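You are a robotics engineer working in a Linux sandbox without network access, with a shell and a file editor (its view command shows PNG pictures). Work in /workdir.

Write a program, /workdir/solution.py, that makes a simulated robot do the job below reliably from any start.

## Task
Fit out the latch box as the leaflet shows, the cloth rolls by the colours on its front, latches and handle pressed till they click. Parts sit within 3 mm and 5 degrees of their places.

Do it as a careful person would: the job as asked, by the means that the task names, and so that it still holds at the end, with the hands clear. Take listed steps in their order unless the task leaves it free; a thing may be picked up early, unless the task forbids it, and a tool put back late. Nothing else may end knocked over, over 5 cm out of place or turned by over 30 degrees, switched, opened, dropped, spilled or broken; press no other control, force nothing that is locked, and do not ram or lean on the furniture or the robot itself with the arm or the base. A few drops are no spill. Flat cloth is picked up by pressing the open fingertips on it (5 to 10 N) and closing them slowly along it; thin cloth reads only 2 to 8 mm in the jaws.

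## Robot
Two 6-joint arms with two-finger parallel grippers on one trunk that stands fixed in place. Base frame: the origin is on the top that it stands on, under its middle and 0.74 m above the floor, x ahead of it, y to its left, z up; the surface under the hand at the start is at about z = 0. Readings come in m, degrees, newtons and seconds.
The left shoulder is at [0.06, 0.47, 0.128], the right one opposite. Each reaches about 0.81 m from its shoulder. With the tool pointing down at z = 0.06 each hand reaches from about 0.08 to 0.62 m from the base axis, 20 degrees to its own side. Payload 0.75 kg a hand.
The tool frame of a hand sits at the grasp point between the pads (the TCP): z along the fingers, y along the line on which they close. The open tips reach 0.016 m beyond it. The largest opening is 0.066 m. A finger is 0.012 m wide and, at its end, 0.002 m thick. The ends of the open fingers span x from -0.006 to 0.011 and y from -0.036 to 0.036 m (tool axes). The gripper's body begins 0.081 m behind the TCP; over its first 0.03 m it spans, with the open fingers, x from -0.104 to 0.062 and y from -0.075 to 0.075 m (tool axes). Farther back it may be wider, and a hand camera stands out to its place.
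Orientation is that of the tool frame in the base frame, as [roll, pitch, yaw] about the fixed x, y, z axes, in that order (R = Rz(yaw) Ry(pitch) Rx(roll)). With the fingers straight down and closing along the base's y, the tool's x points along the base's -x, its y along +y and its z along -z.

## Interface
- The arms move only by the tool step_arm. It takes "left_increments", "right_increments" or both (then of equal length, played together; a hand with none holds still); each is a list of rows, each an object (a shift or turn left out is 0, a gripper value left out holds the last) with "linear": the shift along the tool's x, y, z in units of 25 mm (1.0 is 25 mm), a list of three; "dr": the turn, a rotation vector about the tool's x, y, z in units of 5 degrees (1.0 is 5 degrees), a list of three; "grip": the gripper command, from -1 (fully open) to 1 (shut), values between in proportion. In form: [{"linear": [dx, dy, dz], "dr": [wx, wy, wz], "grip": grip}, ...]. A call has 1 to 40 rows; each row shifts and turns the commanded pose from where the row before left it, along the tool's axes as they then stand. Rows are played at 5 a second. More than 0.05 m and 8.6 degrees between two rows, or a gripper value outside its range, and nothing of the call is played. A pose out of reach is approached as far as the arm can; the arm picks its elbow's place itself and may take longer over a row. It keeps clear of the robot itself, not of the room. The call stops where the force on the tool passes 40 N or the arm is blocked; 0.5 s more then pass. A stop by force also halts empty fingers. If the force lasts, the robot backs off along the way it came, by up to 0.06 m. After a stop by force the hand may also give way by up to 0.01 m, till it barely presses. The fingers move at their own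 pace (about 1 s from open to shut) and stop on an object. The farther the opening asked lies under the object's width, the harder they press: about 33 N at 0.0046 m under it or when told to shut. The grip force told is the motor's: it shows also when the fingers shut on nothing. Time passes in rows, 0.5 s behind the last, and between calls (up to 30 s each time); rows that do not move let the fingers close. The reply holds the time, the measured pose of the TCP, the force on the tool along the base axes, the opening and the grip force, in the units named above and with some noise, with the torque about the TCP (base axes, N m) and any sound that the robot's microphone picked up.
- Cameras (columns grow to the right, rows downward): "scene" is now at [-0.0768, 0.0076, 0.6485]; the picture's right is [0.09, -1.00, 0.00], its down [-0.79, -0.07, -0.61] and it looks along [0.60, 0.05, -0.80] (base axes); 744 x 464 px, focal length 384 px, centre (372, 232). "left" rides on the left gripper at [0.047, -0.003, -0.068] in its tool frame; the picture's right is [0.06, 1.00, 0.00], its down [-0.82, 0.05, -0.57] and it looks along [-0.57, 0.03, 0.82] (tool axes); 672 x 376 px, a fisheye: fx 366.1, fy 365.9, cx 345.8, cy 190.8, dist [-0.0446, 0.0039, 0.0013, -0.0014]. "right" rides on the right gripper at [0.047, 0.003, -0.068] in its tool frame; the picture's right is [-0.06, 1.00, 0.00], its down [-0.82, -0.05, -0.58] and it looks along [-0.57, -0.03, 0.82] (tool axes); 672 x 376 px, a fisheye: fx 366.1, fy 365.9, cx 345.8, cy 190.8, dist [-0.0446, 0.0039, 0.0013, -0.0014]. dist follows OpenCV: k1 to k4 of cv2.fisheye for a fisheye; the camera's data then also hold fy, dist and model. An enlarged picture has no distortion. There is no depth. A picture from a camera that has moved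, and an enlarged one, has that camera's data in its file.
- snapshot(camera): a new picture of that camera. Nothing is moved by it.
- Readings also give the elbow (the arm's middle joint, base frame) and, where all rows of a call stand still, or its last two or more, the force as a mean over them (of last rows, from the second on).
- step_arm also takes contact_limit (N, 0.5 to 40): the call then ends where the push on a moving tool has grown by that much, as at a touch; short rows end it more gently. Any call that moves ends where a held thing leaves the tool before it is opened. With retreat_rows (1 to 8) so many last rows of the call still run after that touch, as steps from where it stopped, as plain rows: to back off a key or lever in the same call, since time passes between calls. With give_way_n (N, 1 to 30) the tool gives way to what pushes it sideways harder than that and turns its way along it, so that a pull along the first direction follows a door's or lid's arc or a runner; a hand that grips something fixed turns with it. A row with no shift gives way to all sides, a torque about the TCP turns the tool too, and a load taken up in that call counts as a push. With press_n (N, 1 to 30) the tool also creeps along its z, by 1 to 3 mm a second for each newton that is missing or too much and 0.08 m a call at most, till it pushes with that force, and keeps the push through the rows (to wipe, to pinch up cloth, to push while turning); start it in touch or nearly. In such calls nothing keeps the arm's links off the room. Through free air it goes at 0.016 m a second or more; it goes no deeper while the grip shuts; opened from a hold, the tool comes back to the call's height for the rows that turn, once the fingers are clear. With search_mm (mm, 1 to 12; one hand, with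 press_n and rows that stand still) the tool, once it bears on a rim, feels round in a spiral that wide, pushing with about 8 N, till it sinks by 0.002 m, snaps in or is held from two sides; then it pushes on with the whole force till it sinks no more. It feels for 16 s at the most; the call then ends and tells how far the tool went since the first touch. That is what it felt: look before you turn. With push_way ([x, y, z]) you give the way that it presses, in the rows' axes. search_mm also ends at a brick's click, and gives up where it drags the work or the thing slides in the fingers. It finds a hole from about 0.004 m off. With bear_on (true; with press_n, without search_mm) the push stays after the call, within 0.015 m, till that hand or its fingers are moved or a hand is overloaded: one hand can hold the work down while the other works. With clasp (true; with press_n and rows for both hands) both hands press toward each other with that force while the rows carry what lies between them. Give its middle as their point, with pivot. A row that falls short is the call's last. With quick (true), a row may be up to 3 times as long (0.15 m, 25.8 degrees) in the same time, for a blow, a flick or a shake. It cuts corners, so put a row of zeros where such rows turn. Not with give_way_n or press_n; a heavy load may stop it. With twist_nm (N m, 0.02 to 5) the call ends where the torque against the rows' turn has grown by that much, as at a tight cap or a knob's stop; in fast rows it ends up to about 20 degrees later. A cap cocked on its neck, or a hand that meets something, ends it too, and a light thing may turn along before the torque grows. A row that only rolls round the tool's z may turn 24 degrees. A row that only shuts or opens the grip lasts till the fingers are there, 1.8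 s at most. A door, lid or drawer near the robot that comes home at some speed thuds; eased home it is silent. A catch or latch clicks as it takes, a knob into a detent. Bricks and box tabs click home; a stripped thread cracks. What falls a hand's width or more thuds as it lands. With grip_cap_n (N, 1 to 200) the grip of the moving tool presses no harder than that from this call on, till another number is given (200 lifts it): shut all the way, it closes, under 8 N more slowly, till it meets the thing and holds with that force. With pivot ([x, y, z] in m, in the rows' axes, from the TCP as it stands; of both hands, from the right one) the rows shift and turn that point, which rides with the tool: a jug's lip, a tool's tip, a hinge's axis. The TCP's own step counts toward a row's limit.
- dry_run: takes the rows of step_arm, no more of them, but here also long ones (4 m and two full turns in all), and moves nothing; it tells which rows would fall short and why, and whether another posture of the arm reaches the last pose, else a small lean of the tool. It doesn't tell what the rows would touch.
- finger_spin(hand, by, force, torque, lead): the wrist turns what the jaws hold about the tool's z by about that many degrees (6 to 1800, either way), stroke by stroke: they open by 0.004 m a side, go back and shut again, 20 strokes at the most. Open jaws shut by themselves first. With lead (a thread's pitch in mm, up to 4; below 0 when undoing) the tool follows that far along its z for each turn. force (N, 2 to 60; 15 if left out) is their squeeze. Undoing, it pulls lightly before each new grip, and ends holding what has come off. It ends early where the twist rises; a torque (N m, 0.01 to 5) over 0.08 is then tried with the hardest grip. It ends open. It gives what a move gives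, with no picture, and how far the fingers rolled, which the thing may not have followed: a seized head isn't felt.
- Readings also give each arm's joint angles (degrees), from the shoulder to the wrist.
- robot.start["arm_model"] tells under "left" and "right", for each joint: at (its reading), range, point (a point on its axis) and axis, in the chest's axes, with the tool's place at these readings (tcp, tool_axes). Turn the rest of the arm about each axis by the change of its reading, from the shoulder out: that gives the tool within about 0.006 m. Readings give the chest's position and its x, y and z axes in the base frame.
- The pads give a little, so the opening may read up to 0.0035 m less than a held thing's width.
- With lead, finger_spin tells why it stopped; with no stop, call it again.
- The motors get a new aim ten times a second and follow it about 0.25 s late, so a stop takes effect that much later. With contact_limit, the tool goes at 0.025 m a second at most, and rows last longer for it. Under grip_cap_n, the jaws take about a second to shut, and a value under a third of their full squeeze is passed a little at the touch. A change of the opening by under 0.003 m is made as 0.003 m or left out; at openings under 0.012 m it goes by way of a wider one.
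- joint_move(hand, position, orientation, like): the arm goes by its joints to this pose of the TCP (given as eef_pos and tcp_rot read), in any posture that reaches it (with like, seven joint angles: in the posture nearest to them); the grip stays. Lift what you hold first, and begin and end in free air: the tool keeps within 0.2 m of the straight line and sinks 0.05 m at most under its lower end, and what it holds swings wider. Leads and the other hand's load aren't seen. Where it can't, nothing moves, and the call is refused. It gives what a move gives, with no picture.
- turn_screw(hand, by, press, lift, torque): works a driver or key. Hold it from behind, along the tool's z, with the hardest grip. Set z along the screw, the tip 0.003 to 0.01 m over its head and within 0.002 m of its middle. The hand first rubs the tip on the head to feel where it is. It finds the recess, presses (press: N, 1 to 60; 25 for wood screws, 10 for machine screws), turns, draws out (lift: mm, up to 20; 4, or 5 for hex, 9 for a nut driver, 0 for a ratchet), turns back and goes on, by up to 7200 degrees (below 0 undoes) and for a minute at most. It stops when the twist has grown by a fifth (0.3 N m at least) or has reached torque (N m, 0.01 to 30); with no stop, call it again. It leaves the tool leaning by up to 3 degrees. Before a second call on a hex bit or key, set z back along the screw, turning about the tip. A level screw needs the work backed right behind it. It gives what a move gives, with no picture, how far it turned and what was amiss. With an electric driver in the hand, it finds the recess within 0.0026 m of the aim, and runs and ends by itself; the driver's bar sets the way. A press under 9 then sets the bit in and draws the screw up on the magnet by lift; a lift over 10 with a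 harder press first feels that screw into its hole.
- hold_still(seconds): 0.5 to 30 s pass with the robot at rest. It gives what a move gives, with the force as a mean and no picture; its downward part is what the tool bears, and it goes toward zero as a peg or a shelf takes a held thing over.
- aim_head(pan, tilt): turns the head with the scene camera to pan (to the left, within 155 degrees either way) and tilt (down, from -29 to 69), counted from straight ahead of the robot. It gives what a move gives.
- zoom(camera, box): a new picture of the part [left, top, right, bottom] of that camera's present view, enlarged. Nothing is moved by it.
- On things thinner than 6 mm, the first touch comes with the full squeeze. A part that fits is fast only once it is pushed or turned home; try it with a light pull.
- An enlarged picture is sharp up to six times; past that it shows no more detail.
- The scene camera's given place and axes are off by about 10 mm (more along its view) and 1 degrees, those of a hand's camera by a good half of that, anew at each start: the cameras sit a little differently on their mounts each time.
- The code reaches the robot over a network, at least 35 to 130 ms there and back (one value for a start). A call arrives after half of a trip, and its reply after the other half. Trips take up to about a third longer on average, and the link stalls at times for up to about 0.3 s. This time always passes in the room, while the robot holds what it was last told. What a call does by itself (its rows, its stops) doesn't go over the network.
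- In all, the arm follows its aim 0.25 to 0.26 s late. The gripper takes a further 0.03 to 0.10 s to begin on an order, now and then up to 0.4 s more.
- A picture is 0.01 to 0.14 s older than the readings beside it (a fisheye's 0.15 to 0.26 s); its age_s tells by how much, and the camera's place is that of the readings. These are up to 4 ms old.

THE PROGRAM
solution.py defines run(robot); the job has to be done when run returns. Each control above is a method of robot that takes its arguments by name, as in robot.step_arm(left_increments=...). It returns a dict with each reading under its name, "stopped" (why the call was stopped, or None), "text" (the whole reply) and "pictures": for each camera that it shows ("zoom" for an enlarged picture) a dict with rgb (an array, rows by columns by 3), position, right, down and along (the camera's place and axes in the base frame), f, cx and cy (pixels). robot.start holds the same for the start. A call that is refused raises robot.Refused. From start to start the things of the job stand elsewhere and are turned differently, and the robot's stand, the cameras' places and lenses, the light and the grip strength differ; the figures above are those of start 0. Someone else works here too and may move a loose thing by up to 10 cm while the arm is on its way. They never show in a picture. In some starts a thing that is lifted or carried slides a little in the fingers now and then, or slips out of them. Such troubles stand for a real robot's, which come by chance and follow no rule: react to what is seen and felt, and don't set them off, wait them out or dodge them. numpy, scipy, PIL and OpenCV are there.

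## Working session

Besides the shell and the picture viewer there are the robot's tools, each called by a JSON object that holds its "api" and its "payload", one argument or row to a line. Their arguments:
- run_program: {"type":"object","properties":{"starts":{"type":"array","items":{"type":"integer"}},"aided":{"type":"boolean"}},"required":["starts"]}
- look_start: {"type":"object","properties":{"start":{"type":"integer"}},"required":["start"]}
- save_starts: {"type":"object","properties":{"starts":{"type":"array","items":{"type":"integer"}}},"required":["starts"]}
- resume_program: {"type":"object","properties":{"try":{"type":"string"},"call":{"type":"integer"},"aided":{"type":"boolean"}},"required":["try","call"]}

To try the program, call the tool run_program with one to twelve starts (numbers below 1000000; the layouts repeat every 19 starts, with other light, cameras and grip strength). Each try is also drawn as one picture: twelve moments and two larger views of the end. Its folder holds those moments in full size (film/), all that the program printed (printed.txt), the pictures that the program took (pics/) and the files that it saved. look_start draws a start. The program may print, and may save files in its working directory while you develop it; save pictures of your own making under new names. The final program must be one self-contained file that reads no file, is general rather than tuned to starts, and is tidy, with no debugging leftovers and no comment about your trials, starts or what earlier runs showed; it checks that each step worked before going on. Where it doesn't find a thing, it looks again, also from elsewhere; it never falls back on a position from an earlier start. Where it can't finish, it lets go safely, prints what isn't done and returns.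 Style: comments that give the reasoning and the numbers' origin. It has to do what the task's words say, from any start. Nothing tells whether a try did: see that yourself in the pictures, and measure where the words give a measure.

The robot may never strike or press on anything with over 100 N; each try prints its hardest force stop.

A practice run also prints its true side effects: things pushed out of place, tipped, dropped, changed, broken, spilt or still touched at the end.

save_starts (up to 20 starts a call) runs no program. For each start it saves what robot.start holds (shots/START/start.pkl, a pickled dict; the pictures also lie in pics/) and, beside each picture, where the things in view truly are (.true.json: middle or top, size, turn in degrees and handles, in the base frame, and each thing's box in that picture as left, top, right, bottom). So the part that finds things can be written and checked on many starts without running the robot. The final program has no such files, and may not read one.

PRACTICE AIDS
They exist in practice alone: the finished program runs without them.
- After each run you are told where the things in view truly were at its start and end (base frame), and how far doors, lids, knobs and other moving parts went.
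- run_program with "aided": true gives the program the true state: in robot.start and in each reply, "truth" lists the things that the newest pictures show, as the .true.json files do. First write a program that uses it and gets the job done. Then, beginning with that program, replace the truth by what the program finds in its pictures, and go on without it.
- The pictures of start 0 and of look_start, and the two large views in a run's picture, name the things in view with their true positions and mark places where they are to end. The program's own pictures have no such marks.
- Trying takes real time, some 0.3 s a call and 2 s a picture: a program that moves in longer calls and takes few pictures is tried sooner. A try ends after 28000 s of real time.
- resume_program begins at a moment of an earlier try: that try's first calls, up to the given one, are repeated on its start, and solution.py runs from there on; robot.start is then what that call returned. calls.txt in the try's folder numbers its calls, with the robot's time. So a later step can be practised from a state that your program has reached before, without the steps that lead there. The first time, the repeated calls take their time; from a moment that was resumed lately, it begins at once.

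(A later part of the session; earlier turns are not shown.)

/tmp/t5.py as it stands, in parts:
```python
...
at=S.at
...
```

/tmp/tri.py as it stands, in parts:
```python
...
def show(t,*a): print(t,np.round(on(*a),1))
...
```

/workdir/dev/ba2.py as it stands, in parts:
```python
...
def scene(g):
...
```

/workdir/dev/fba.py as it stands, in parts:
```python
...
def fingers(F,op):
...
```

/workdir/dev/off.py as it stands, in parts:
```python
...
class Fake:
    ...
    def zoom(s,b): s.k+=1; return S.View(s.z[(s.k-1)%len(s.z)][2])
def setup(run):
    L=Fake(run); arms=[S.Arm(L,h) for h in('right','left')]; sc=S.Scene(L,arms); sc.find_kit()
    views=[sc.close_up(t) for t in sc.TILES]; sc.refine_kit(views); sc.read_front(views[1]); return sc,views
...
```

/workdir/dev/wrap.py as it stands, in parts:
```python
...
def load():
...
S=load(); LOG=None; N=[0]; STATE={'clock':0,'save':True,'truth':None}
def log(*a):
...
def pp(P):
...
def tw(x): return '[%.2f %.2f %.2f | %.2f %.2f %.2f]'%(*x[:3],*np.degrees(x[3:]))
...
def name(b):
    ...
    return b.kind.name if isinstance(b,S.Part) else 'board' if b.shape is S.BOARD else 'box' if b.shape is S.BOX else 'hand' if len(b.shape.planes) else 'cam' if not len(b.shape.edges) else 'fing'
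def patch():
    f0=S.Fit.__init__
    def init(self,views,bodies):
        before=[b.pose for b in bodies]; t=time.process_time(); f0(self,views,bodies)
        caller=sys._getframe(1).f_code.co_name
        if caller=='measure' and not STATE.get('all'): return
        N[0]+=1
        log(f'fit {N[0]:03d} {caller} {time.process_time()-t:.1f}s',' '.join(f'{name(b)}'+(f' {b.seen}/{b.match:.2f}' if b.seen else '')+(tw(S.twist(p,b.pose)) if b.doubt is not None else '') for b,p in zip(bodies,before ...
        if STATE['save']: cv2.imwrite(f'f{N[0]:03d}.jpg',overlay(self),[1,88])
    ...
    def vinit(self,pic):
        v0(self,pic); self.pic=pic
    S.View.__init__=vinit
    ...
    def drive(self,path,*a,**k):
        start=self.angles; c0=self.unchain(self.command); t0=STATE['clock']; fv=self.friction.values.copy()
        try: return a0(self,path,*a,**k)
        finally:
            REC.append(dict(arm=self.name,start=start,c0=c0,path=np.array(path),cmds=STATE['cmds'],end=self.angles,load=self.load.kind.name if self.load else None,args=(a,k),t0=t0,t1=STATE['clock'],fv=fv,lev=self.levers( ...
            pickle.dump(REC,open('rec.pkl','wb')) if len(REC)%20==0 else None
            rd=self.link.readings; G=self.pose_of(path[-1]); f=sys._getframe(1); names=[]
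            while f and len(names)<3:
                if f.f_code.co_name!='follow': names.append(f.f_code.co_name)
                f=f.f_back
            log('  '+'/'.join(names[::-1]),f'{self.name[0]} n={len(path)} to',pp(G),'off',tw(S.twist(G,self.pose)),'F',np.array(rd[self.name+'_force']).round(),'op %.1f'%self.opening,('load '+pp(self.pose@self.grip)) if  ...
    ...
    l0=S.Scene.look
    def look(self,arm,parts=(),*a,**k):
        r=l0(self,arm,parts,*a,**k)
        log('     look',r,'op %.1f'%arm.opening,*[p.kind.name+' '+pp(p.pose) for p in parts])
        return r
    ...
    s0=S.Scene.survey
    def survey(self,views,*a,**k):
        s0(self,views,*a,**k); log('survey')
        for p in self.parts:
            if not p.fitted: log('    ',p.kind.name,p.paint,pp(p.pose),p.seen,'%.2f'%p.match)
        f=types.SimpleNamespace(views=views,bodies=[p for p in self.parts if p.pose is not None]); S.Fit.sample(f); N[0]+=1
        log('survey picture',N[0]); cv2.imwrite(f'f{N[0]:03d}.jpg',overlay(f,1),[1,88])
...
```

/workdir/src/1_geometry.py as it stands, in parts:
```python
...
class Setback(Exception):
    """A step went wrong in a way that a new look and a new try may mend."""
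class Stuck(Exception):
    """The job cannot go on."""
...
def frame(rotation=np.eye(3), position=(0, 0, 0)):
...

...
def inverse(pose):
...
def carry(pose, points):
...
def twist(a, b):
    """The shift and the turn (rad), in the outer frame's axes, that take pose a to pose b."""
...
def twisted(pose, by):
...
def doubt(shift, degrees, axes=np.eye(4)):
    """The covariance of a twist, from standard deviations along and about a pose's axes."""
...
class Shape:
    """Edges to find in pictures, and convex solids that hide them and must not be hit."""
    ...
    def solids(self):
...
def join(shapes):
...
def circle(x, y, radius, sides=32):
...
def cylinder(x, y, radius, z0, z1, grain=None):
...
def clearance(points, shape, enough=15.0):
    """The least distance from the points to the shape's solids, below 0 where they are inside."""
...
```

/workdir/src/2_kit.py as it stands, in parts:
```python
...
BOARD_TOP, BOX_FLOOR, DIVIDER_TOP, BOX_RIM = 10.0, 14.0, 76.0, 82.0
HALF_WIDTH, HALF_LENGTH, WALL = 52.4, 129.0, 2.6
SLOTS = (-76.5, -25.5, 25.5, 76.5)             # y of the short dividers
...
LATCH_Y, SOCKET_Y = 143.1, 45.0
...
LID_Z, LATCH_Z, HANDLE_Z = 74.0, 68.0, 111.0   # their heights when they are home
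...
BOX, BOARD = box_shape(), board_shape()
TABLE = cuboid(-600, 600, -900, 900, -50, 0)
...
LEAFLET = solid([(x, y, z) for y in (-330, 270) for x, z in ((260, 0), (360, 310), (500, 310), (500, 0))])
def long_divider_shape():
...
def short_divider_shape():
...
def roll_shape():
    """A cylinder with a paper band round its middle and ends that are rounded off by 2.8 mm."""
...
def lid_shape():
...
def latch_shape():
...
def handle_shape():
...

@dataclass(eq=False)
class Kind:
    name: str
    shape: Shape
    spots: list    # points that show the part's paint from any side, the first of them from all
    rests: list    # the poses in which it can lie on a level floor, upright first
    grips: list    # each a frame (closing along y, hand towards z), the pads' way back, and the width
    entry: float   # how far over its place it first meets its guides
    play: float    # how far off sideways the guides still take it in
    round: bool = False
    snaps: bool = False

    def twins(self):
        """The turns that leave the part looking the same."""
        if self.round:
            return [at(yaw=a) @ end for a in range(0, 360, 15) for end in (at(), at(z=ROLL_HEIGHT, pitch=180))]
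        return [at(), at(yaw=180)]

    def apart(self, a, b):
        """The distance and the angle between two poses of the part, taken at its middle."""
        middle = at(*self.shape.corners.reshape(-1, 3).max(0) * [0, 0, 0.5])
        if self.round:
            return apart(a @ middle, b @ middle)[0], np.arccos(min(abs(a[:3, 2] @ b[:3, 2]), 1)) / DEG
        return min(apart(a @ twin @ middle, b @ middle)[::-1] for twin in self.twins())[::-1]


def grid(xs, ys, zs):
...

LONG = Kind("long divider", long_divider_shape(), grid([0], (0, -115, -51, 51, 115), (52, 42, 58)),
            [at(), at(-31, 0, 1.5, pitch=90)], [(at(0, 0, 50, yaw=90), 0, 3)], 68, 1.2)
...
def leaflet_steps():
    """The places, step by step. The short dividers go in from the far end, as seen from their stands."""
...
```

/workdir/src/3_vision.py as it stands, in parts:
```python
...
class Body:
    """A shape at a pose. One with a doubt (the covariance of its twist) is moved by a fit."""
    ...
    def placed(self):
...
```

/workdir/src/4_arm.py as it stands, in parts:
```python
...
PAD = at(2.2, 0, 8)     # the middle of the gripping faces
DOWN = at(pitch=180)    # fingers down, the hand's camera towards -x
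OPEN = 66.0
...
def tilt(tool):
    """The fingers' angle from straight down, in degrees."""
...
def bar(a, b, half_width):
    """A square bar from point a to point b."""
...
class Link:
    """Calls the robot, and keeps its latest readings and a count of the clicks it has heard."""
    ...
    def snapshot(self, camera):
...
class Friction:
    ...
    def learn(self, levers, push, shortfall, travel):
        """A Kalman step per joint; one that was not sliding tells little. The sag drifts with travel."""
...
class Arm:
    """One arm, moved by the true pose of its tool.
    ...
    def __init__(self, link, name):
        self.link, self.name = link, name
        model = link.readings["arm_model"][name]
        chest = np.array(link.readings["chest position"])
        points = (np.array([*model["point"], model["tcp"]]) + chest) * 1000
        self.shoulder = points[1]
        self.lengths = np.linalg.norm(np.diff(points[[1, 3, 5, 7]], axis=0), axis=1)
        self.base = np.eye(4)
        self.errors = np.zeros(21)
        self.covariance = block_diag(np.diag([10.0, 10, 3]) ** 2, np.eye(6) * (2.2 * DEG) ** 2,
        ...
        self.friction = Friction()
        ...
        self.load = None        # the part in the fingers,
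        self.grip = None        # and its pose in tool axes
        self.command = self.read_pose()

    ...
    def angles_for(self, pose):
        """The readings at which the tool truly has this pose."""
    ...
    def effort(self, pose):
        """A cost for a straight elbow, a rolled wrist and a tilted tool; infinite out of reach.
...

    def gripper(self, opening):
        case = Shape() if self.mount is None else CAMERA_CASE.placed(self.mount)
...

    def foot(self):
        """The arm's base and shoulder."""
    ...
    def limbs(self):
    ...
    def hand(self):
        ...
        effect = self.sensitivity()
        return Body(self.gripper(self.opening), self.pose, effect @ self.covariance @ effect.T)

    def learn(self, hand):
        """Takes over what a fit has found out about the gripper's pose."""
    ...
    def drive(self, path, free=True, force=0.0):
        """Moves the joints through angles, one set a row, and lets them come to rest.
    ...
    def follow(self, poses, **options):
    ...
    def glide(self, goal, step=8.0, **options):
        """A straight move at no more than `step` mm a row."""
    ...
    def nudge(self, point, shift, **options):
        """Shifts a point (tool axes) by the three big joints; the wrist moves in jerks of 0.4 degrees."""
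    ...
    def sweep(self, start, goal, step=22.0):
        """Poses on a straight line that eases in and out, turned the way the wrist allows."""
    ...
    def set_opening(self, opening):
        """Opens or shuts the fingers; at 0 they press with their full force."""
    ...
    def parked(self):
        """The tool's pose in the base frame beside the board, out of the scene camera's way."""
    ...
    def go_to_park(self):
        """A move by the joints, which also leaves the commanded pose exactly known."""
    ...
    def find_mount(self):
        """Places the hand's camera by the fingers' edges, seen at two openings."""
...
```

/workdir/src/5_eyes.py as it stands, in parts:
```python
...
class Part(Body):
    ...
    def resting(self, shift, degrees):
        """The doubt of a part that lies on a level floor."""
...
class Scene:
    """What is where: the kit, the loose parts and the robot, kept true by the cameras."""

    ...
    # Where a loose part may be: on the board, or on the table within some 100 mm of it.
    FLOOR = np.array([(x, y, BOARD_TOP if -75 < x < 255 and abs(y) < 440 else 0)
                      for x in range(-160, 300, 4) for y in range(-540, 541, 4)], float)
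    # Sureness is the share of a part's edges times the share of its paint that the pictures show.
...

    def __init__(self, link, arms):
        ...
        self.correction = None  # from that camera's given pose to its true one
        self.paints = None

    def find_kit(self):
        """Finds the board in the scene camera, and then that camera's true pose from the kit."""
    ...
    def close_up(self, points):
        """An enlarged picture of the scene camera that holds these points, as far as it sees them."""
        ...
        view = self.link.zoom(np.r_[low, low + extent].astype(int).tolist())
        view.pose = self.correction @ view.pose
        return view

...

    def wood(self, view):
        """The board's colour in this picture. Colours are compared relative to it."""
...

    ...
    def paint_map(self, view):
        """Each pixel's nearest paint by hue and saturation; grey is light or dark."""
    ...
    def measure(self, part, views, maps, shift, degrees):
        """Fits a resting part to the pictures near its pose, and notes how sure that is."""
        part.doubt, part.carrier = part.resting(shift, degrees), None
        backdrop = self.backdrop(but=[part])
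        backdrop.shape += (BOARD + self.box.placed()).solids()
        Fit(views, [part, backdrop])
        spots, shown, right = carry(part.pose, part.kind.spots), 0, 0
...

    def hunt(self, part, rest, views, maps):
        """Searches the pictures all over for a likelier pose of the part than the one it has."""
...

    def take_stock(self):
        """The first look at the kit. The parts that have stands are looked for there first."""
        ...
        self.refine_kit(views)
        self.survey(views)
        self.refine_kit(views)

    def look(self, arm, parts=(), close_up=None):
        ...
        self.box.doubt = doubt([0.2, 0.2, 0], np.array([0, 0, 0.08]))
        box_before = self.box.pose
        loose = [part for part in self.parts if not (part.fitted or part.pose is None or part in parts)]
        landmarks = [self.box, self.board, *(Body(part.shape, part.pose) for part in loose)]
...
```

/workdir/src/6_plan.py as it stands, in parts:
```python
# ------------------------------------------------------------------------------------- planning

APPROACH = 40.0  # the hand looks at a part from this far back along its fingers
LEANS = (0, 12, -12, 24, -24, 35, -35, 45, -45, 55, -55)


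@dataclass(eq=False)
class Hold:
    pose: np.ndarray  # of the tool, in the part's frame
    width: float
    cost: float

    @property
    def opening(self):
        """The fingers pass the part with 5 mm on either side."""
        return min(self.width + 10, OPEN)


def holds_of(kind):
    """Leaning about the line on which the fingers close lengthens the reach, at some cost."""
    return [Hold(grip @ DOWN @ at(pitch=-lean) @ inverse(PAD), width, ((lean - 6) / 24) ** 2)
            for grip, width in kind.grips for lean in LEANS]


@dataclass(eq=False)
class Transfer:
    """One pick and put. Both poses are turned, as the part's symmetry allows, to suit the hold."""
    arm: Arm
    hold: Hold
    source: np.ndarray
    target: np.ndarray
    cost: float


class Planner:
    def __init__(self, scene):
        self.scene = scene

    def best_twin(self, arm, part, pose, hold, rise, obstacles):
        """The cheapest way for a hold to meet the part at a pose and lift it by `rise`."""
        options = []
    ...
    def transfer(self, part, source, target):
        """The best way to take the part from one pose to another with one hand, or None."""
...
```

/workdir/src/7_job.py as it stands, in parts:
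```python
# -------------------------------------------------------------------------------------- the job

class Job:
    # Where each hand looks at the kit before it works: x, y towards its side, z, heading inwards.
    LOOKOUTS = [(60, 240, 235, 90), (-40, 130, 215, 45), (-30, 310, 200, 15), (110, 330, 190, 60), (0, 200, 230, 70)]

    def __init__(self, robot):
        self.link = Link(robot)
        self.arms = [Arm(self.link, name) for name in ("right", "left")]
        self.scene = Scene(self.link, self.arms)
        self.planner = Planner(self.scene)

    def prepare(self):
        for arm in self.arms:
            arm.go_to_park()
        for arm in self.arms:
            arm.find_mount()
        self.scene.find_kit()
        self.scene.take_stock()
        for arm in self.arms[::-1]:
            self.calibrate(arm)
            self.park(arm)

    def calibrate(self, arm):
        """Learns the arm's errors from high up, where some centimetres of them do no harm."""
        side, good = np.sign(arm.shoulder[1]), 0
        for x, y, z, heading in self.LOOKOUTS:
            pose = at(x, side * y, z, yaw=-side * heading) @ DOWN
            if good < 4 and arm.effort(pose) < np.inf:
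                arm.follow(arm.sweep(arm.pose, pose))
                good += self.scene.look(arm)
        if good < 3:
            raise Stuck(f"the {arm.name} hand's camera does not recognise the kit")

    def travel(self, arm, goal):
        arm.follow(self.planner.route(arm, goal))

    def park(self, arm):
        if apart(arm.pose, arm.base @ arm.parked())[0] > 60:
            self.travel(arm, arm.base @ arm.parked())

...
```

```bash
cd /workdir; python - <<'E'
def sub(f,a,b):
    s=open(f).read(); assert s.count(a)==1,(f,a,s.count(a)); open(f,'w').write(s.replace(a,b))
f='src/2_kit.py'
s=open(f).read()
a=s.index('LONG = Kind('); b=s.index('@dataclass(eq=False)\nclass Place')
s=s[:a]+'''def floor_at(x, y):
    return BOARD_TOP if -75 < x < 255 and abs(y) < 440 else 0


def laid_out(rest, yaws):
    """Poses on the open floor in front of the box and behind it, and beside it on the left."""
    spots = grid((-145, 140), (-150, -90, -30, 30, 90), [0]) + grid((20, 140), (230, 320), [0])
    return [at(x, y, floor_at(x, y), yaw) @ rest for x, y, _ in spots for yaw in yaws]


ROLL_LYING, LATCH_LYING, HANDLE_LYING = at(-44, 0, 21.5, pitch=90), at(0, 29.5, 8, roll=90), at(-42, 0, 7.7, pitch=90)

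LONG = Kind("long divider", long_divider_shape(), spots=grid([0], (0, -115, -51, 51, 115), (52, 42, 58)),
            rests=[at(), at(-31, 0, 1.5, pitch=90)], havens=[],
            grips=[(at(0, 0, 50, yaw=90), 0, 3)], entry=68, play=1.2)
SHORT = Kind("short divider", short_divider_shape(), spots=grid((12, -12, -42, 42), [0], (52, 42, 58)),
             rests=[at(), at(0, 31, 1.5, roll=90)], havens=[at(0, y, BOX_FLOOR) for y in SLOTS],
             grips=[(at(x, 0, 51), 0, 3) for x in (-24, 24)], entry=68, play=1.2)
ROLL = Kind("cloth roll", roll_shape(), spots=[(0, 0, 84), *((*p, 86) for p in circle(0, 0, 16, 8)), (0, 0, 72)],
            rests=[at(), ROLL_LYING], havens=laid_out(at(), [0]),
            grips=[(at(0, 0, 80), 0, 43)], entry=68, play=2, round=True)
LID = Kind("lid", lid_shape(), spots=grid((0, -8, 8), (0, -28, 28), [48]) + grid((-18, 18), (-150, 150), [12]),
           rests=[at()], havens=laid_out(at(), [0]),
           grips=[(at(0, 0, 47.5, yaw=90), 0, 23.8)], entry=28.5, play=0.6)
# Beside the lid, only the ends of a latch's head are free for the fingers.
LATCH = Kind("latch", latch_shape(), spots=grid((0, -17, 17), [0], (30, 22, 38)),
             rests=[at(), LATCH_LYING], havens=laid_out(LATCH_LYING, range(0, 360, 30)),
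             grips=[(at(0, 0, 29.5, yaw=90), 4.5, 43.8)], entry=18.8, play=0.6, snaps=True)
# A handle that lies on its side can only be taken by the top and the underside of its bar.
HANDLE = Kind("handle", handle_shape(), spots=grid([0], (0, -25, 25, -48, 48), [43]) + grid([0], (-45, 45), [24]),
              rests=[at(), HANDLE_LYING], havens=laid_out(HANDLE_LYING, range(0, 360, 45)),
              grips=[(at(0, 0, 42.3, yaw=90), 2.7, 15.4),
                     *((at(0, 0, 42.3, yaw=-90, roll=90) @ at(yaw=a), 3, 12.4) for a in (0, 180))],
              entry=13, play=0.6, snaps=True)


'''+s[b:]
s=s.replace("    grips: list    #","    havens: list   # poses in which it may be put down on its way\n    grips: list    #")
open(f,'w').write(s)

f='src/5_eyes.py'
sub(f,"np.array([(x, y, BOARD_TOP if -75 < x < 255 and abs(y) < 440 else 0)\n                      for x","np.array([(x, y, floor_at(x, y)) for x")
sub(f,"        self.paints = None\n","        self.paints = None\n        self.changed = False    # whether the last look missed a loose part where it should be\n")
s=open(f).read()
a=s.index("        view.pose = self.correction @ view.pose\n"); b=s.index("    def wood(self")
s=s[:a]+'''        return self.posed(view, self.correction @ view.pose)

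    def posed(self, view, pose):
        robot = join(arm.limbs() + arm.gripper(arm.opening).placed(arm.pose) for arm in self.arms)
        view.pose, view.robot = pose, replace(robot, skin=robot.skin[:0]).placed(inverse(pose))
        return view

    def pictures(self, arm, points=None):
        """New pictures of the hand's camera and, where points are given, of the scene camera."""
        views = [self.posed(self.link.snapshot(arm.name), arm.pose @ arm.mount)]
        return views if points is None else views + [self.close_up(points)]

    def backdrop(self, but=()):
        """The parts, save some of them, as one body that only hides."""
        shapes = [part.placed().solids() for part in self.parts if part.pose is not None and part not in but]
        return Body(join(shapes), np.eye(4))

    def surroundings(self, part):
        """All but one part as a body that only hides."""
        return Body(self.backdrop(but=[part]).shape + (BOARD + self.box.placed()).solids(), np.eye(4))

    def obstacles(self, arm, but):
        other = next(a for a in self.arms if a is not arm)
        mast = cylinder(*self.whole.pose[:2, 3], 65, 0, 700)  # under the scene camera
        return (self.surroundings(but).shape + TABLE + LEAFLET + mast + arm.foot() + other.foot()).solids()

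'''+s[b:]
s=s.replace('''        backdrop = self.backdrop(but=[part])
        backdrop.shape += (BOARD + self.box.placed()).solids()
''','''        backdrop = self.surroundings(part)
''')
a=s.index("    def survey(self"); b=s.index("    def take_stock")
s=s[:a]+'''    def loose(self):
        return [part for part in self.parts if not part.fitted]

    def survey(self, views, parts):
        """Checks these parts where they are believed to be, and hunts those that are not there."""
        maps, unsure = [self.paint_map(view) for view in views], []
        for part in parts:
            before, part.sureness = (part.pose, part.sureness), 0
            if part.pose is not None:
                self.measure(part, views, maps, 1.5, 2)
                if part.seen < 20:
                    part.pose, part.sureness = before  # it is hidden here, which says nothing new
            if part.sureness < self.CERTAIN:
                unsure.append(part)
        for part in unsure:
            if part.sureness < self.LIKELY:
                part.pose = None
        # Standing is tried twice before lying: the parts found first explain what they hide.
        for rest in (0, 0, -1):
            for part in unsure:
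                if part.sureness < self.CERTAIN:
                    self.hunt(part, part.kind.rests[rest], views, maps)

'''+s[b:]
s=s.replace("        self.survey(views)\n","        self.survey(views, self.parts)\n")
a=s.index("    def look(self")
s=s[:a]+'''    def look(self, arm, views, parts=()):
        """Fits the hand, the box and these parts (whose doubts are set) to the pictures.

        Gives whether the kit itself was recognised; only then the arm learns from the fit.
        """
        hand = views[0].carrier = arm.hand()
        for part in parts:
            part.carrier = hand if part is arm.load else None
        # The box may have a little play between the board's stops.
        self.box.doubt = doubt([0.2, 0.2, 0], np.array([0, 0, 0.08]))
        before = [self.box.pose, *(part.pose for part in parts)]
        loose = [part for part in self.loose() if part.pose is not None and part not in parts]
        landmarks = [self.box, self.board, *(Body(part.shape, part.pose) for part in loose)]
        Fit(views, [hand, *landmarks, *parts, self.backdrop(but=[*parts, *loose])])
        seen = sum(body.seen for body in landmarks)
        recognised = seen > 100 and sum(body.seen * body.match for body in landmarks) > 0.42 * seen
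        self.changed = recognised and any(body.seen > 60 and body.match < 0.25 for body in landmarks[2:])
        if recognised:
            arm.learn(hand)
        else:
            self.box.pose = before[0]
        # What counts for the next move is where the parts are as seen from the hand.
        for thing in (*parts, views[0]):
            thing.pose, thing.carrier = arm.pose @ inverse(hand.pose) @ thing.pose, None
        return recognised


'''
s=s.replace("        before = [self.box.pose, *(part.pose for part in parts)]\n","        box_before = self.box.pose\n").replace("before[0]","box_before")
open(f,'w').write(s)
sub('src/4_arm.py',"return Body(self.gripper(self.opening), self.pose, effect","return Body(Shape(), self.pose, effect")

open('src/6_plan.py','w').write('''# ------------------------------------------------------------------------------------- planning

APPROACH = 40.0  # the hand looks at a part from this far back along its fingers
LEANS = (0, 12, -12, 24, -24, 35, -35, 45, -45, 55, -55, 70, -70, 90, -90)


@dataclass(eq=False)
class Hold:
    arm: Arm
    pose: np.ndarray  # of the tool, in the part's frame
    width: float

    @property
    def opening(self):
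        """The fingers pass the part with 5 mm on either side."""
        return min(self.width + 10, OPEN)


@dataclass(eq=False)
class Transfer:
    """One pick and put. Both poses are turned, as the part's symmetry allows, to suit the hold."""
    hold: Hold
    source: np.ndarray
    target: np.ndarray
    cost: float


def guide_depth(kind, pose):
    """How far down its guides reach a part that is put at this pose; 0 on the open floor."""
    on_box = abs(pose[0, 3]) < HALF_WIDTH and abs(pose[1, 3]) < LATCH_Y + 10 and pose[2, 2] > 0.9
    return kind.entry if on_box else 0


def rise(kind, pose):
    """How far straight up a part goes to be free, with 10 mm to spare. No stand is over 18 mm deep."""
    return 10 + max(guide_depth(kind, pose), 18)


class Planner:
    RELAY = 5.0  # the cost of putting a part down on its way, in the units of an arm's effort

    def __init__(self, scene):
        self.scene = scene

    def holds(self, kind):
        """Leaning about the line on which the fingers close lengthens the reach."""
        return [Hold(arm, grip @ DOWN @ at(pitch=-lean) @ at(z=-back) @ inverse(PAD), width)
                for arm in self.scene.arms for grip, back, width in kind.grips for lean in LEANS]

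    @staticmethod
    def best_twin(kind, pose, hold, obstacles, limit):
        """The cheapest way under a limit for a hold to meet a part at a pose and lift it free."""
        arm, options = hold.arm, []
        for twin in kind.twins():
            tool = pose @ twin @ hold.pose
            if tilt(tool) < 95 and (cost := arm.effort(tool)) < limit:
                others = (tool @ at(z=-APPROACH), at(z=rise(kind, pose)) @ tool)
                options.append((max(cost, *map(arm.effort, others)), pose @ twin))
        best = (limit, None)
        for cost, turned in sorted(options, key=lambda option: option[0]):
            if cost >= best[0]:
                break
            skin = arm.gripper(hold.opening).skin
            room = min(clearance(carry(turned @ hold.pose @ at(z=-back), skin), obstacles, 5) for back in (0, 15))
            if room > 0.5:
                best = min(best, (cost + (5 - room) ** 2 / 6, turned), key=lambda option: option[0])
        return best

    def ways(self, part, pose, holds, limit=20):
        """For each of the holds that can meet the part at this pose: its cost and the turned pose."""
        obstacles = {arm: self.scene.obstacles(arm, but=part) for arm in self.scene.arms}
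        ways = {hold: self.best_twin(part.kind, pose, hold, obstacles[hold.arm], limit) for hold in holds}
        return {hold: way for hold, way in ways.items() if way[1] is not None}

    @staticmethod
    def cheapest(takes, puts):
        transfers = [Transfer(hold, takes[hold][1], puts[hold][1], takes[hold][0] + puts[hold][0])
                     for hold in takes if hold in puts]
        return min(transfers, key=lambda transfer: transfer.cost, default=Transfer(None, None, None, np.inf))

    def havens(self, part):
        """The poses that are free to put the part down in."""
        others = join(other.placed() for other in self.scene.parts
                      if other is not part and other.pose is not None and other.kind is not LONG)
        others += join(arm.foot() for arm in self.scene.arms)
        return [pose for pose in part.kind.havens if clearance(carry(pose, part.shape.skin), others) > 12]

    def plan(self, part, target):
        """The part's next transfer: to the target, or to a haven where a better hold takes over."""
        holds = self.holds(part.kind)
        takes, puts = self.ways(part, part.pose, holds), self.ways(part, target, holds)
        if not (takes and puts):
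            return None
        best = self.cheapest(takes, puts)
        total, least = best.cost, self.RELAY + sum(min(way[0] for way in ways.values()) for ways in (takes, puts))
        for haven in self.havens(part):
            if total <= least:
                break
            first = self.cheapest(takes, self.ways(part, haven, takes, min(total - least, 20)))
            if first.hold:
                second = self.cheapest(self.ways(part, haven, puts, min(total - least, 20)), puts)
                if first.cost + second.cost + self.RELAY < total:
                    best, total = first, first.cost + second.cost + self.RELAY
        return best if best.hold else None

    def route(self, arm, goal):
        """Poses that take the tool and its load to the goal, over all that is in the way."""
        skin = arm.gripper(arm.opening).skin
        if arm.load:
            skin = np.r_[skin, carry(arm.grip, arm.load.shape.skin)]
        obstacles, start = self.scene.obstacles(arm, but=arm.load), arm.pose
        wanted = min(clearance(carry(pose, skin), obstacles) for pose in (start, goal)) - 1.5
        line = [start] + arm.sweep(start, goal)
        # Loose parts may have been moved, so the way leads over the tallest if the reach allows it.
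        tallest = max((carry(part.pose, part.shape.skin)[:, 2].max() for part in self.scene.loose()
                       if part.pose is not None and part is not arm.load), default=0)
        level = max(start[2, 3], goal[2, 3])
        cruise = tallest + 10 + max(pose[2, 3] - carry(pose, skin)[:, 2].min() for pose in (start, goal))
        heights = sorted(level + np.array([0, 12, 25, 40, 60, 85, 115]), key=lambda z: (z < cruise, abs(z - cruise)))
        best = (min(wanted, 3.0), None)
        # The level part begins and ends over the ends of the way or, to stay in reach, further in.
        for height, (first, last) in itertools.product(heights, ((0, 1), (0, .7), (.3, 1), (.3, .7))):
            vias = [line[round(share * (len(line) - 1))] for share in (first, last)]
            stops = [start, *(at(z=height - via[2, 3]) @ via for via in vias), goal]
            bearable = max(arm.effort(start), arm.effort(goal), 1) + 4
            if max(map(arm.effort, stops[1:3])) >= bearable:
                continue
            poses = [pose for a, b in zip(stops, stops[1:]) if b is goal or sum(apart(a, b)) > 1
                     for pose in arm.sweep(a, b)]
            room = np.inf
            for pose in poses:
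                # Away from both ends the full room is asked for, not just what the ends have.
                near = min(apart(pose, start)[0], apart(pose, goal)[0])
                asked = min(wanted + near / 5, 12)
                room = min(room, clearance(carry(pose, skin), obstacles) - asked + 12)
                if room < best[0] or arm.effort(pose) == np.inf and near > 10:
                    break
            else:
                best = (room, poses)
                if room >= 12:
                    break
        if best[1] is None:
            raise Setback("no clear way was found for the hand")
        return best[1]


''')

open('src/7_job.py','w').write('''# -------------------------------------------------------------------------------------- the job

class Job:
    # Where each hand looks at the kit before it works: x, y towards its side, z, heading inwards.
    LOOKOUTS = [(60, 240, 235, 90), (-40, 130, 215, 45), (-30, 310, 200, 15), (110, 330, 190, 60), (0, 200, 230, 70)]
    # Where it looks for parts that the scene camera does not show.
    SEARCHES = [(x, y, 190, heading) for y in (400, 260, 110) for x, heading in ((-40, 0), (100, 20), (60, 100))]
    TOLERANCE = (2.5, 4.0)  # the task's 3 mm and 5 degrees, less the error of a measurement
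    PATIENCE = 6            # setbacks in a row

    def __init__(self, robot):
        self.link = Link(robot)
        self.arms = [Arm(self.link, name) for name in ("right", "left")]
        self.scene = Scene(self.link, self.arms)
        self.planner = Planner(self.scene)
        self.steps = leaflet_steps()

    # ---- getting about and looking

    def prepare(self):
        for arm in self.arms:
            arm.go_to_park()
        for arm in self.arms:
            arm.find_mount()
        self.scene.find_kit()
        self.scene.take_stock()
        for arm in self.arms[::-1]:
            self.calibrate(arm)
            self.park(arm)
        self.search()

    @staticmethod
    def lookout(arm, x, y, z, heading):
        side = np.sign(arm.shoulder[1])
        return at(x, side * y, z, yaw=-side * heading) @ DOWN

    def calibrate(self, arm):
        """Learns the arm's errors from high up, where some centimetres of them do no harm."""
        good = 0
        for pose in (self.lookout(arm, *lookout) for lookout in self.LOOKOUTS):
            if good < 4 and arm.effort(pose) < np.inf:
                arm.follow(arm.sweep(arm.pose, pose))
                good += self.scene.look(arm, self.scene.pictures(arm))
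        if good < 3:
            raise Stuck(f"the {arm.name} hand's camera does not recognise the kit")

    def travel(self, arm, goal):
        for other in self.arms:
            if other is not arm:
                self.park(other)
        arm.follow(self.planner.route(arm, goal))

    def park(self, arm):
        if apart(arm.pose, arm.base @ arm.parked())[0] > 60:
            arm.follow(self.planner.route(arm, arm.base @ arm.parked()))

    def search(self):
        """Looks for lost parts with the hands' cameras."""
        for arm, lookout in itertools.product(self.arms, self.SEARCHES):
            lost = [part for part in self.scene.loose() if part.pose is None]
            pose = self.lookout(arm, *lookout)
            if lost and arm.effort(pose) < 5:
                self.travel(arm, pose)
                views = self.scene.pictures(arm)
                self.scene.look(arm, views)
                self.scene.survey(views, lost)

    def recover(self):
        """Takes the hands away and finds the loose parts anew."""
        views = []
        for arm in self.arms:
            if apart(arm.pose, arm.base @ arm.parked())[0] > 60:
                views = self.scene.pictures(arm)
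                if not self.scene.look(arm, views):
                    views = []
                self.park(arm)
        self.scene.survey([self.scene.close_up(tile) for tile in Scene.TILES] + views, self.scene.loose())
        self.search()

    def around(self, part, pose, margin):
        """Points that frame a close-up of a part at a pose."""
        points = carry(pose, part.shape.skin)
        return np.r_[points - margin, points + margin]

    def see_resting(self, arm, part, points=None):
        part.doubt = part.resting(1.5, 1.5)
        self.scene.look(arm, self.scene.pictures(arm, points), [part])
        if part.match < 0.42:
            raise Setback(f"the {part.kind.name} is not where it was")

    def see_held(self, arm):
        """Finds the part in the fingers: where it was, or where a slide explains the pictures better."""
        part = arm.load
        if not arm.holds():
            raise Setback(f"the {part.kind.name} has slipped out of the fingers")
        part.pose = arm.pose @ arm.grip
        views = self.scene.pictures(arm, self.around(part, part.pose, 30))
        part.doubt = arm.grip_doubt((0.6, 0.3, 0.6), (0.5, 0.6, 0.5))
        lids = [other for other in self.scene.parts if other.kind is LID and other.fitted]
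        for lid in lids:
            lid.doubt = lid.resting(0.3, 0.1)
        self.scene.look(arm, views, [part, *lids])
        for shift, degrees in ((3, 3), (8, 15)):
            slid = Body(part.shape, part.pose, arm.grip_doubt((shift, 0.4, shift), (1, degrees, 1)))
            Fit(views, [slid, self.scene.surroundings(part)])
            if slid.match > part.match + 0.06 and slid.seen > 0.7 * part.seen:
                part.pose, part.match = slid.pose, slid.match
            if part.match > 0.6:
                break
        if part.match < 0.4:
            raise Setback(f"the {part.kind.name} is not seen in the fingers")
        arm.grip = inverse(arm.pose) @ part.pose

    # ---- handling a part

    def grasp(self, part, transfer):
        hold, arm, part.pose = transfer.hold, transfer.hold.arm, transfer.source
        arm.set_opening(hold.opening)
        self.travel(arm, part.pose @ hold.pose @ at(z=-APPROACH))
        self.see_resting(arm, part, self.around(part, part.pose, 70))
        if self.scene.changed and not self.setbacks:
            raise Setback("a part near the hand has been moved")
        arm.settle(part.pose @ hold.pose @ at(z=-22), PAD[:3, 3], 1.2)
        arm.glide(part.pose @ hold.pose)
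        try:
            self.see_resting(arm, part)
            arm.settle(part.pose @ hold.pose, PAD[:3, 3], 0.8)
            arm.set_opening(0)
            arm.load, arm.width, arm.grip = part, hold.width, inverse(arm.pose) @ part.pose
            arm.grip[1, 3] = inverse(hold.pose)[1, 3]  # the fingers centre it
            if not arm.holds():
                raise Setback(f"the fingers missed the {part.kind.name}")
        except Setback:
            self.let_go(arm, hold.opening)
            raise

    def let_go(self, arm, opening):
        arm.load = None
        arm.set_opening(opening)
        arm.glide(arm.pose @ at(z=-APPROACH))

    def put(self, arm, target):
        """Sets the held part down at the target, sighting it over its guides first."""
        part, kind, depth = arm.load, arm.load.kind, guide_depth(arm.load.kind, target)

        def over(height):
            return at(z=height) @ target @ inverse(arm.grip)

        def height():
            return (arm.pose @ arm.grip)[2, 3] - target[2, 3]

        def settle(height, within):
            arm.settle(over(height), arm.grip[:3, 3], within)

        if np.greater(apart(arm.pose @ arm.grip, target), (5, 8)).any():
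            self.travel(arm, over(depth + 14))
            self.see_held(arm)
            skin = carry(over(0), arm.gripper(arm.opening + 4).skin)
            if arm.effort(over(0)) == np.inf or clearance(skin, self.scene.obstacles(arm, but=part)) < -0.5:
                raise Setback(f"the {kind.name} has slid too far in the fingers")
            if depth:
                settle(depth + 5, kind.play)
                self.see_held(arm)
                settle(depth + 3, 0.6 * kind.play)
                arm.nudge(arm.grip[:3, 3], over(depth - 6)[:3, 3] - arm.pose[:3, 3], free=False)
        while (before := height()) > 6:
            arm.glide(over(max(before - 18, 3)), step=4, free=False)
            if height() > max(before - 1.5, 6):
                arm.glide(at(z=6) @ arm.pose, free=False)
                raise Setback(f"the {kind.name} does not go in")
        if depth and not kind.snaps:
            # Just over the floor of its place it is free to be centred.
            self.see_held(arm)
            settle(3, 0.6)
        arm.nudge(arm.grip[:3, 3], over(0)[:3, 3] - arm.pose[:3, 3], free=False, force=3)
        self.see_held(arm)
        if np.greater(kind.apart(part.pose, target), np.add(self.TOLERANCE, kind.snaps)).any():
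            raise Setback(f"the {kind.name} does not sit right")

    def press(self, arm):
        """Pushes the held part home, harder each time. Push fits take up to 24 N."""
        clicks = self.link.clicks
        for force in (10, 14, 18, 22, 26, 30):
            arm.drive([arm.angles] * 3, free=False, force=force)
            if self.link.clicks > clicks:
                return True
        return False

    def move(self, part, transfer):
        """Carries out a transfer. A part that will not go in is tried again, then put aside."""
        arm = transfer.hold.arm
        self.grasp(part, transfer)
        if np.greater(apart(transfer.source, transfer.target), (5, 8)).any():
            arm.glide(at(z=rise(part.kind, part.pose)) @ arm.pose)
        for _ in range(3):
            try:
                return self.put(arm, transfer.target)
            except Setback as setback:
                if not arm.holds():
                    raise
                print(f"Trying again: {setback}.")
                arm.glide(at(z=7) @ arm.pose, free=False)
        raise Setback(f"the {part.kind.name} could not be put in")

    def target(self, place):
        """The handle goes by the lid, and a latch by the lid's and the box's slots together."""
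        pose = self.scene.box.pose @ place.pose
        for lid in (part for part in self.scene.parts if part.kind is LID and part.fitted):
            by_lid = min((lid.pose @ twin @ at(z=-LID_Z) @ place.pose for twin in LID.twins()),
                         key=lambda other: apart(other, pose)[1])
            pose = twisted(pose, twist(pose, by_lid) * [1, 1, 0, 0, 0, 1] * (0.6 if place.kind is LATCH else 1))
        return pose

    def advance(self, places):
        """Brings one part to, or nearer to, the first of these places for which there is a way."""
        for place in places:
            target = self.target(place)
            parts = [part for part in self.scene.loose()
                     if (part.kind, part.paint) == (place.kind, place.paint) and part.pose is not None]
            for part in sorted(parts, key=lambda part: apart(part.pose, target)[0]):
                if transfer := self.planner.plan(part, target):
                    return self.fit(place, part, transfer)
        raise Setback(f"no part for {places[0].name} is found or within reach")

    def fit(self, place, part, transfer):
        arm, kind = transfer.hold.arm, part.kind
        regrip = np.less(apart(transfer.source, transfer.target), (5, 8)).all()
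        self.move(part, transfer)
        home = kind.apart(transfer.target, self.target(place))[0] < 5
        if home and kind.snaps:
            # A leaning or stretched arm pushes badly; then the part is taken again with a better hold.
            home = (regrip or arm.effort(arm.pose) < 1.8) and self.press(arm)
            self.see_held(arm)
        self.let_go(arm, transfer.hold.opening)
        self.see_resting(arm, part, self.around(part, part.pose, 30))
        if home and np.less(kind.apart(part.pose, self.scene.box.pose @ place.pose), self.TOLERANCE).all():
            place.part, part.fitted, self.setbacks = part, True, 0

    def open_places(self):
        return [[place for place in step if place.part is None] for step in self.steps]

    def work(self):
        self.setbacks = 0
        while places := next(filter(None, self.open_places()), None):
            try:
                self.advance(places)
            except Setback as setback:
                print(f"Setback: {setback}.")
                self.setbacks += 1
                if self.setbacks > self.PATIENCE:
                    raise Stuck(str(setback)) from setback
                for arm in self.arms:
                    if arm.load and arm.holds():
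                        raise Stuck("a part is left in the hand")
                    if arm.load:
                        arm.load.pose, arm.load = None, None
                self.recover()
        for arm in self.arms:
            self.park(arm)


def run(robot):
    job = Job(robot)
    job.prepare()
    job.work()
''')
sub('src/4_arm.py','''        self.grip = None        # and its pose in tool axes
''','''        self.grip = None        # its pose in tool axes,
        self.width = 0.0        # and its width between the pads
''')
sub('src/4_arm.py','''    def gripper(self, opening):''','''    def holds(self):
        """The pads give, so the opening reads up to 3.5 mm less than the width, or 1.2 at a divider."""
        return self.load is not None and max(self.width - 5, 0.8) < self.opening < self.width + 2.5

    def grip_doubt(self, shift, degrees):
        """The doubt of the load's pose, from that along and about the pads' axes."""
        pad, lever = self.pose @ PAD, np.eye(6)
        lever[:3, 3:] = np.cross(pad[:3, 3] - self.load.pose[:3, 3], np.eye(3)).T
        return lever @ doubt(np.array(shift), np.array(degrees), pad) @ lever.T

    def gripper(self, opening):''')

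s=open('dev/wrap.py').read()
s=s.replace('''    def look(self,arm,parts=(),*a,**k):
        r=l0(self,arm,parts,*a,**k)
        log('     look',r,'op %.1f'%arm.opening,*[p.kind.name+' '+pp(p.pose) for p in parts])''','''    def look(self,arm,views,parts=()):
        r=l0(self,arm,views,parts)
        log('     look',r,'CHANGED'*self.changed,'op %.1f'%arm.opening,*[p.kind.name+' '+pp(p.pose) for p in parts],*[truth(self,views,p) for p in parts[:1]])''')
s=s.replace("def patch():",'''def truth(sc,views,p):
    T=getattr(views[-1],'truth',None) or getattr(views[0],'truth',None)
    if not T: return ''
    for t in T:
        if 'latch box' in t.get('name',''): STATE['boxtrue']=np.array(t['middle'])*1000
    key=p.kind.name.split()[-1] if p.kind in (S.ROLL,S.LID,S.HANDLE) else p.kind.name
    T=[t for t in T if key in t.get('name','') and 'box' not in t['name'] and 'middle' in t]
    if not T: return ''
    if 'origin' not in STATE: return ''
    mid=S.carry(p.pose,p.shape.corners.reshape(-1,3).max(0)*[0,0,.5])+STATE['origin']
    t=min(T,key=lambda t:np.linalg.norm(np.array(t['middle'])*1000-mid))
    return 'ERR %s'%(mid-np.array(t['middle'])*1000).round(1)
def patch():
    c0=S.Link.call
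    def call(self,control,**a):
        r=c0(self,control,**a); STATE['truth']=r.get('truth'); return r
    S.Link.call=call
    p0=S.Planner.plan
    def plan(self,part,target):
        t=time.process_time(); T=p0(self,part,target)
        log('=====',part.kind.name,pp(part.pose),'->',pp(target),'%.1fs'%(time.process_time()-t),T and (T.hold.arm.name,'cost %.1f'%T.cost,'via',pp(T.target),'tilt %.0f %.0f'%(S.tilt(T.source@T.hold.pose),S.tilt(T.target@T.hold.pose)),'bend %.0f %.0f'%tuple(np.degrees(T.hold.arm.angles_for(P@T.hold.pose)[2]) for P in (T.source,T.target))))
        return T
    S.Planner.plan=plan
    def pr(*a): log('PRINT',*a); print('%.0f'%STATE['clock'],*a)
    S.print=pr''')
s=s.replace("v0(self,pic); self.pic=pic","v0(self,pic); self.pic=pic; self.truth=STATE['truth']")
s=s.replace("if caller=='measure' and not STATE.get('all'): return","if caller=='measure' and not STATE.get('all'): return\n        if caller=='see_held': log('     slid?',f'{bodies[0].seen}/{bodies[0].match:.2f}',tw(S.twist(before[0],bodies[0].pose))); return")
s=s.replace("pickle.dump(REC,open('rec.pkl','wb')) if len(REC)%20==0 else None","pass")
s+='''
def full(robot,steps=None):
    patch(); job=S.Job(robot)
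    T=robot.start.get('truth')
    if T:
        t=[t for t in T if 'long' in t['name']]
        if t: STATE['origin']=np.array([241,round((t[0]['middle'][1]*1000+311)/50)*50-6,0])
    if steps: job.steps=[job.steps[k] for k in steps]
    try:
        job.prepare(); job.work(); print('DONE')
    except Exception: log(traceback.format_exc()); print(traceback.format_exc()[-700:])
    pickle.dump(STATE['rec'],open('rec.pkl','wb'))
'''
open('dev/wrap.py','w').write(s)
E
cat > solution.py <<'E'
import sys; sys.path.insert(0,'/workdir/dev')
from wrap import *
def run(robot): full(robot,[6,7,8])
E
cat /tmp/t5.py; python -c "
import json;print(json.load(open('/workdir/shots/0/pics/000_scene.true.json'))[:2] if 1 else 0)" 2>&1 | cut -c1-600; ls shots/0 shots/0/pics
```

```text
import sys; sys.path.insert(0,'/workdir/dev')
from off import *
at=S.at
for run in sys.argv[1].split(','):
    L=Fake(run); arms=[S.Arm(L,h) for h in('right','left')]; sc=S.Scene(L,arms); sc.find_kit(); sc.take_stock(); pl=S.Planner(sc)
    for a in arms: a.mount=S.frame(np.array([[0,-.82,-.57],[1,0,0],[0,-.57,.82]]),(47,0,-68))
    print(run)
    P=lambda k:[p for p in sc.parts if p.kind is k and p.pose is not None]
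    jobs=[(P(S.LONG)[0],at(0,0,12.5))]+[(p,at(0,y,12.5)) for p,y in zip(P(S.SHORT),S.SLOTS[::-1])]
    for c,y in enumerate(S.COLUMNS): jobs+=[(p,at(x,y,12.5)) for p,x in zip([p for p in P(S.ROLL) if p.paint==c],S.ROWS)]
    jobs+=[(P(S.LID)[0],at(0,0,72.7))]+[(p,at(0,y,67.8)) for p,y in zip(P(S.LATCH),(143.1,-143.1))]+[(P(S.HANDLE)[0],at(0,0,110.5))]
    for p,g in jobs:
        t=time.time(); T=pl.transfer(p,p.pose,g)
        if T is None: print('  ',p.kind.name,'NONE',pp(g))
        else: print('  ',p.kind.name,T.arm.name,'cost %.1f'%T.cost,pp(T.source@T.hold.pose),pp(T.target@T.hold.pose),np.degrees(T.arm.angles_for(at(z=pl.rise(p,g))@T.target@T.hold.pose)).round(),'%.1fs'%(time.time()-t))
        p.pose=g
Traceback (most recent call last):
  File "<string>", line 2, in <module>
    import json;print(json.load(open('/workdir/shots/0/pics/000_scene.true.json'))[:2] if 1 else 0)
                      ~~~~~~~~~~~~~~~~~~~~~~~~~~~~~~~~~~~~~~~~~~~~~~~~~~~~~~~~~~~~^^^^
KeyError: slice(None, 2, None)
shots/0:
pics
start.pkl

shots/0/pics:
000_left.json
000_left.png
000_left.true.json
000_right.json
000_right.png
000_right.true.json
000_scene.json
000_scene.png
000_scene.true.json
```

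```bash
cd /workdir; python -c "
import json;d=json.load(open('/workdir/shots/0/pics/000_scene.true.json'));print(d.keys());print(str(d)[:700])"; sed -i 's/^def setup(run):/def setup(run):/' dev/off.py; cat > /tmp/t5.py <<'E'
import sys; sys.path.insert(0,'/workdir/dev')
from off import *
at=S.at
for run in sys.argv[1].split(','):
    L=Fake(run); arms=[S.Arm(L,h) for h in('right','left')]; sc=S.Scene(L,arms); sc.find_kit(); sc.take_stock(); pl=S.Planner(sc)
    for a in arms: a.mount=S.frame(np.array([[0,-.82,-.57],[1,0,0],[0,-.57,.82]]),(47,0,-68))
    print(run,[p.kind.name for p in sc.parts if p.pose is None])
    for pc in sum(S.leaflet_steps(),[]):
        ps=[p for p in sc.loose() if (p.kind,p.paint)==(pc.kind,pc.paint) and p.pose is not None]
        if not ps: continue
        p=min(ps,key=lambda p:S.apart(p.pose,pc.pose)[0])
        for k in range(3):
            t=time.time(); T=pl.plan(p,pc.pose)
            if T is None: print('  ',p.kind.name,'NONE',pp(pc.pose)); break
            if T.cost>3 or k or S.apart(T.target,pc.pose)[0]>99: print('  ',p.kind.name,T.hold.arm.name,'cost %.1f'%T.cost,pp(T.target),'tilt %.0f %.0f'%(S.tilt(T.source@T.hold.pose),S.tilt(T.target@T.hold.pose)),*[np.degrees(T.hold.arm.angles_for(P@T.hold.pose)).round() for P in (T.source,T.target)],'%.1fs'%(time.time()-t))
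            p.pose=T.target
            if p.kind.apart(p.pose,pc.pose)[0]<1: break
        p.pose=pc.pose; p.fitted=True
E
python /tmp/t5.py 008_start4,008_start7,008_start10
```

```text
dict_keys(['time_s', 'things'])
{'time_s': 0.0, 'things': [{'name': 'long divider', 'centre': [0.456, -0.311, 0.041], 'size': [0.249, 0.003, 0.062], 'yaw': -90.0, 'tilt': 0, 'foot_top_z': [0.01, 0.072], 'box': [477, 204, 608, 233]}, {'name': 'short divider', 'centre': [0.241, -0.211, 0.041], 'size': [0.003, 0.098, 0.062], 'yaw': -90.0, 'tilt': 0, 'foot_top_z': [0.01, 0.072], 'box': [497, 276, 516, 342]}, {'name': 'short divider', 'centre': [0.241, -0.256, 0.041], 'size': [0.003, 0.098, 0.062], 'yaw': -90.0, 'tilt': 0, 'foot_top_z': [0.01, 0.072], 'box': [521, 278, 544, 344]}, {'name': 'short divider', 'centre': [0.241, -0.301, 0.041], 'size': [0.003, 0.098, 0.062], 'yaw': -90.0, 'tilt': 0, 'foot_top_z': [0.01, 0.072], 'box
008_start4 ['latch']
   short divider right cost 1.3 (0.0 -76.5 14.0 | 0.0 0.0 180.0) tilt 12 12 [56. 31. 84. 10. 72. 52.] [ 78.  43.  63. -12.  72. -98.] 0.6s
   short divider left cost 0.6 (0.0 76.5 14.0 | 0.0 0.0 0.0) tilt 0 0 [-72.  39.  70.   0.  72. -72.] [-64.  14. 106.   0.  60. -64.] 0.4s
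   short divider right cost 1.3 (0.0 -76.5 14.0 | 0.0 0.0 180.0) tilt 12 12 [53. 25. 93. 10. 70. 48.] [ 78.  43.  63. -12.  72. -98.] 0.5s
   short divider left cost 0.6 (0.0 25.5 14.0 | 0.0 0.0 0.0) tilt 0 0 [-72.  39.  70.   0.  72. -72.] [-67.  22.  96.   0.  62. -68.] 0.4s
   short divider left cost 0.6 (0.0 -25.5 14.0 | 0.0 0.0 0.0) tilt 0 0 [-72.  39.  70.   0.  72. -72.] [-70.  30.  84.   0.  66. -70.] 0.9s
   handle right cost 3.1 (0.0 0.0 111.0 | 0.0 0.0 0.0) tilt 35 35 [ 54.  11. 121. -51.  35.  90.] [ 69.  36.  63.  16.  49. -28.] 0.6s
008_start7 []
   short divider left cost 0.6 (0.0 76.5 14.0 | 0.0 0.0 0.0) tilt 0 0 [-71.  39.  69.   0.  72. -70.] [-69.  30.  83.   0.  67. -68.] 0.6s
   cloth roll left cost 3.4 (25.6 -102.0 14.0 | 0.0 0.0 -75.0) tilt 35 35 [-37.   6. 118. -14.  21.  20.] [-70.  43.  64.  -6.  39.   9.] 2.6s
   latch right cost 6.6 (-145.0 -179.5 8.0 | -90.0 0.0 0.0) tilt 55 35 [ 45.  28. 113. -35.  85. 154.] [86. 41. 86. -2. 88. -3.] 7.4s
   latch left cost 6.4 (0.0 143.1 68.0 | 0.0 0.0 0.0) tilt 35 55 [-86.  51.  66.  -5.  28.   8.] [-41.   6. 130. -88.  39. -58.] 4.4s
   handle right cost 12.8 (0.0 0.0 111.0 | 0.0 0.0 0.0) tilt 12 90 [ 20.  27.  99. -10.  62. -44.] [ 93.  55.  64. -82. 104.  31.] 10.3s
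008_start10 []
   cloth roll left cost 0.1 (-145.0 30.0 0.0 | 0.0 0.0 -90.0) tilt 0 0 [-45.  28.  81.   0.  71.   0.] [-87.  43.  60.  -0.  77.   4.] 5.0s
   cloth roll right cost 0.2 (25.6 -102.0 14.0 | 0.0 0.0 60.0) tilt 0 0 [86. 32. 77.  0. 71. -3.] [58. 18. 95.  0. 67. -2.] 2.5s
   cloth roll left cost 0.1 (-145.0 30.0 0.0 | 0.0 0.0 -90.0) tilt 0 0 [-39.  39.  63.   0.  77.   7.] [-87.  43.  60.  -0.  77.   4.] 4.3s
   cloth roll right cost 0.2 (-25.6 -102.0 14.0 | 0.0 0.0 45.0) tilt 0 0 [86. 32. 77.  0. 71. -3.] [ 65.  14. 101.  -0.  66.  20.] 2.1s
   cloth roll left cost 3.9 (25.6 -51.0 14.0 | 0.0 0.0 -75.0) tilt 35 35 [-44.  -5. 130.  35.  28. -56.] [-70.  43.  64.  -5.  38.   8.] 1.9s
   latch right cost 6.7 (-145.0 -179.5 8.0 | -90.0 0.0 0.0) tilt 55 35 [ 39.  24. 121. -40.  80. 153.] [86. 33. 99. -2. 82. -3.] 9.3s
   latch left cost 6.2 (0.0 143.1 68.0 | 0.0 0.0 0.0) tilt 45 45 [-87.  58.  58.  -7.  19.   9.] [-53.  10. 118. -63.  29. -92.] 6.1s
```

```bash
cd /workdir; sed -i "s/t\['middle'\]/t['centre']/g; s/'middle' in t/'centre' in t/; s/t\[0\]\['middle'\]/t[0]['centre']/" dev/wrap.py; python - <<'E'
s=open('/workdir/dev/wrap.py').read()
s=s.replace("STATE['truth']=r.get('truth')","STATE['truth']=things(r)").replace("T=robot.start.get('truth')","T=things(robot.start)").replace("def truth(sc","def things(r):\n    T=r.get('truth')\n    return T.get('things') if isinstance(T,dict) else T\ndef truth(sc")
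open('/workdir/dev/wrap.py','w').write(s)
E
```

```text
(no output)
```

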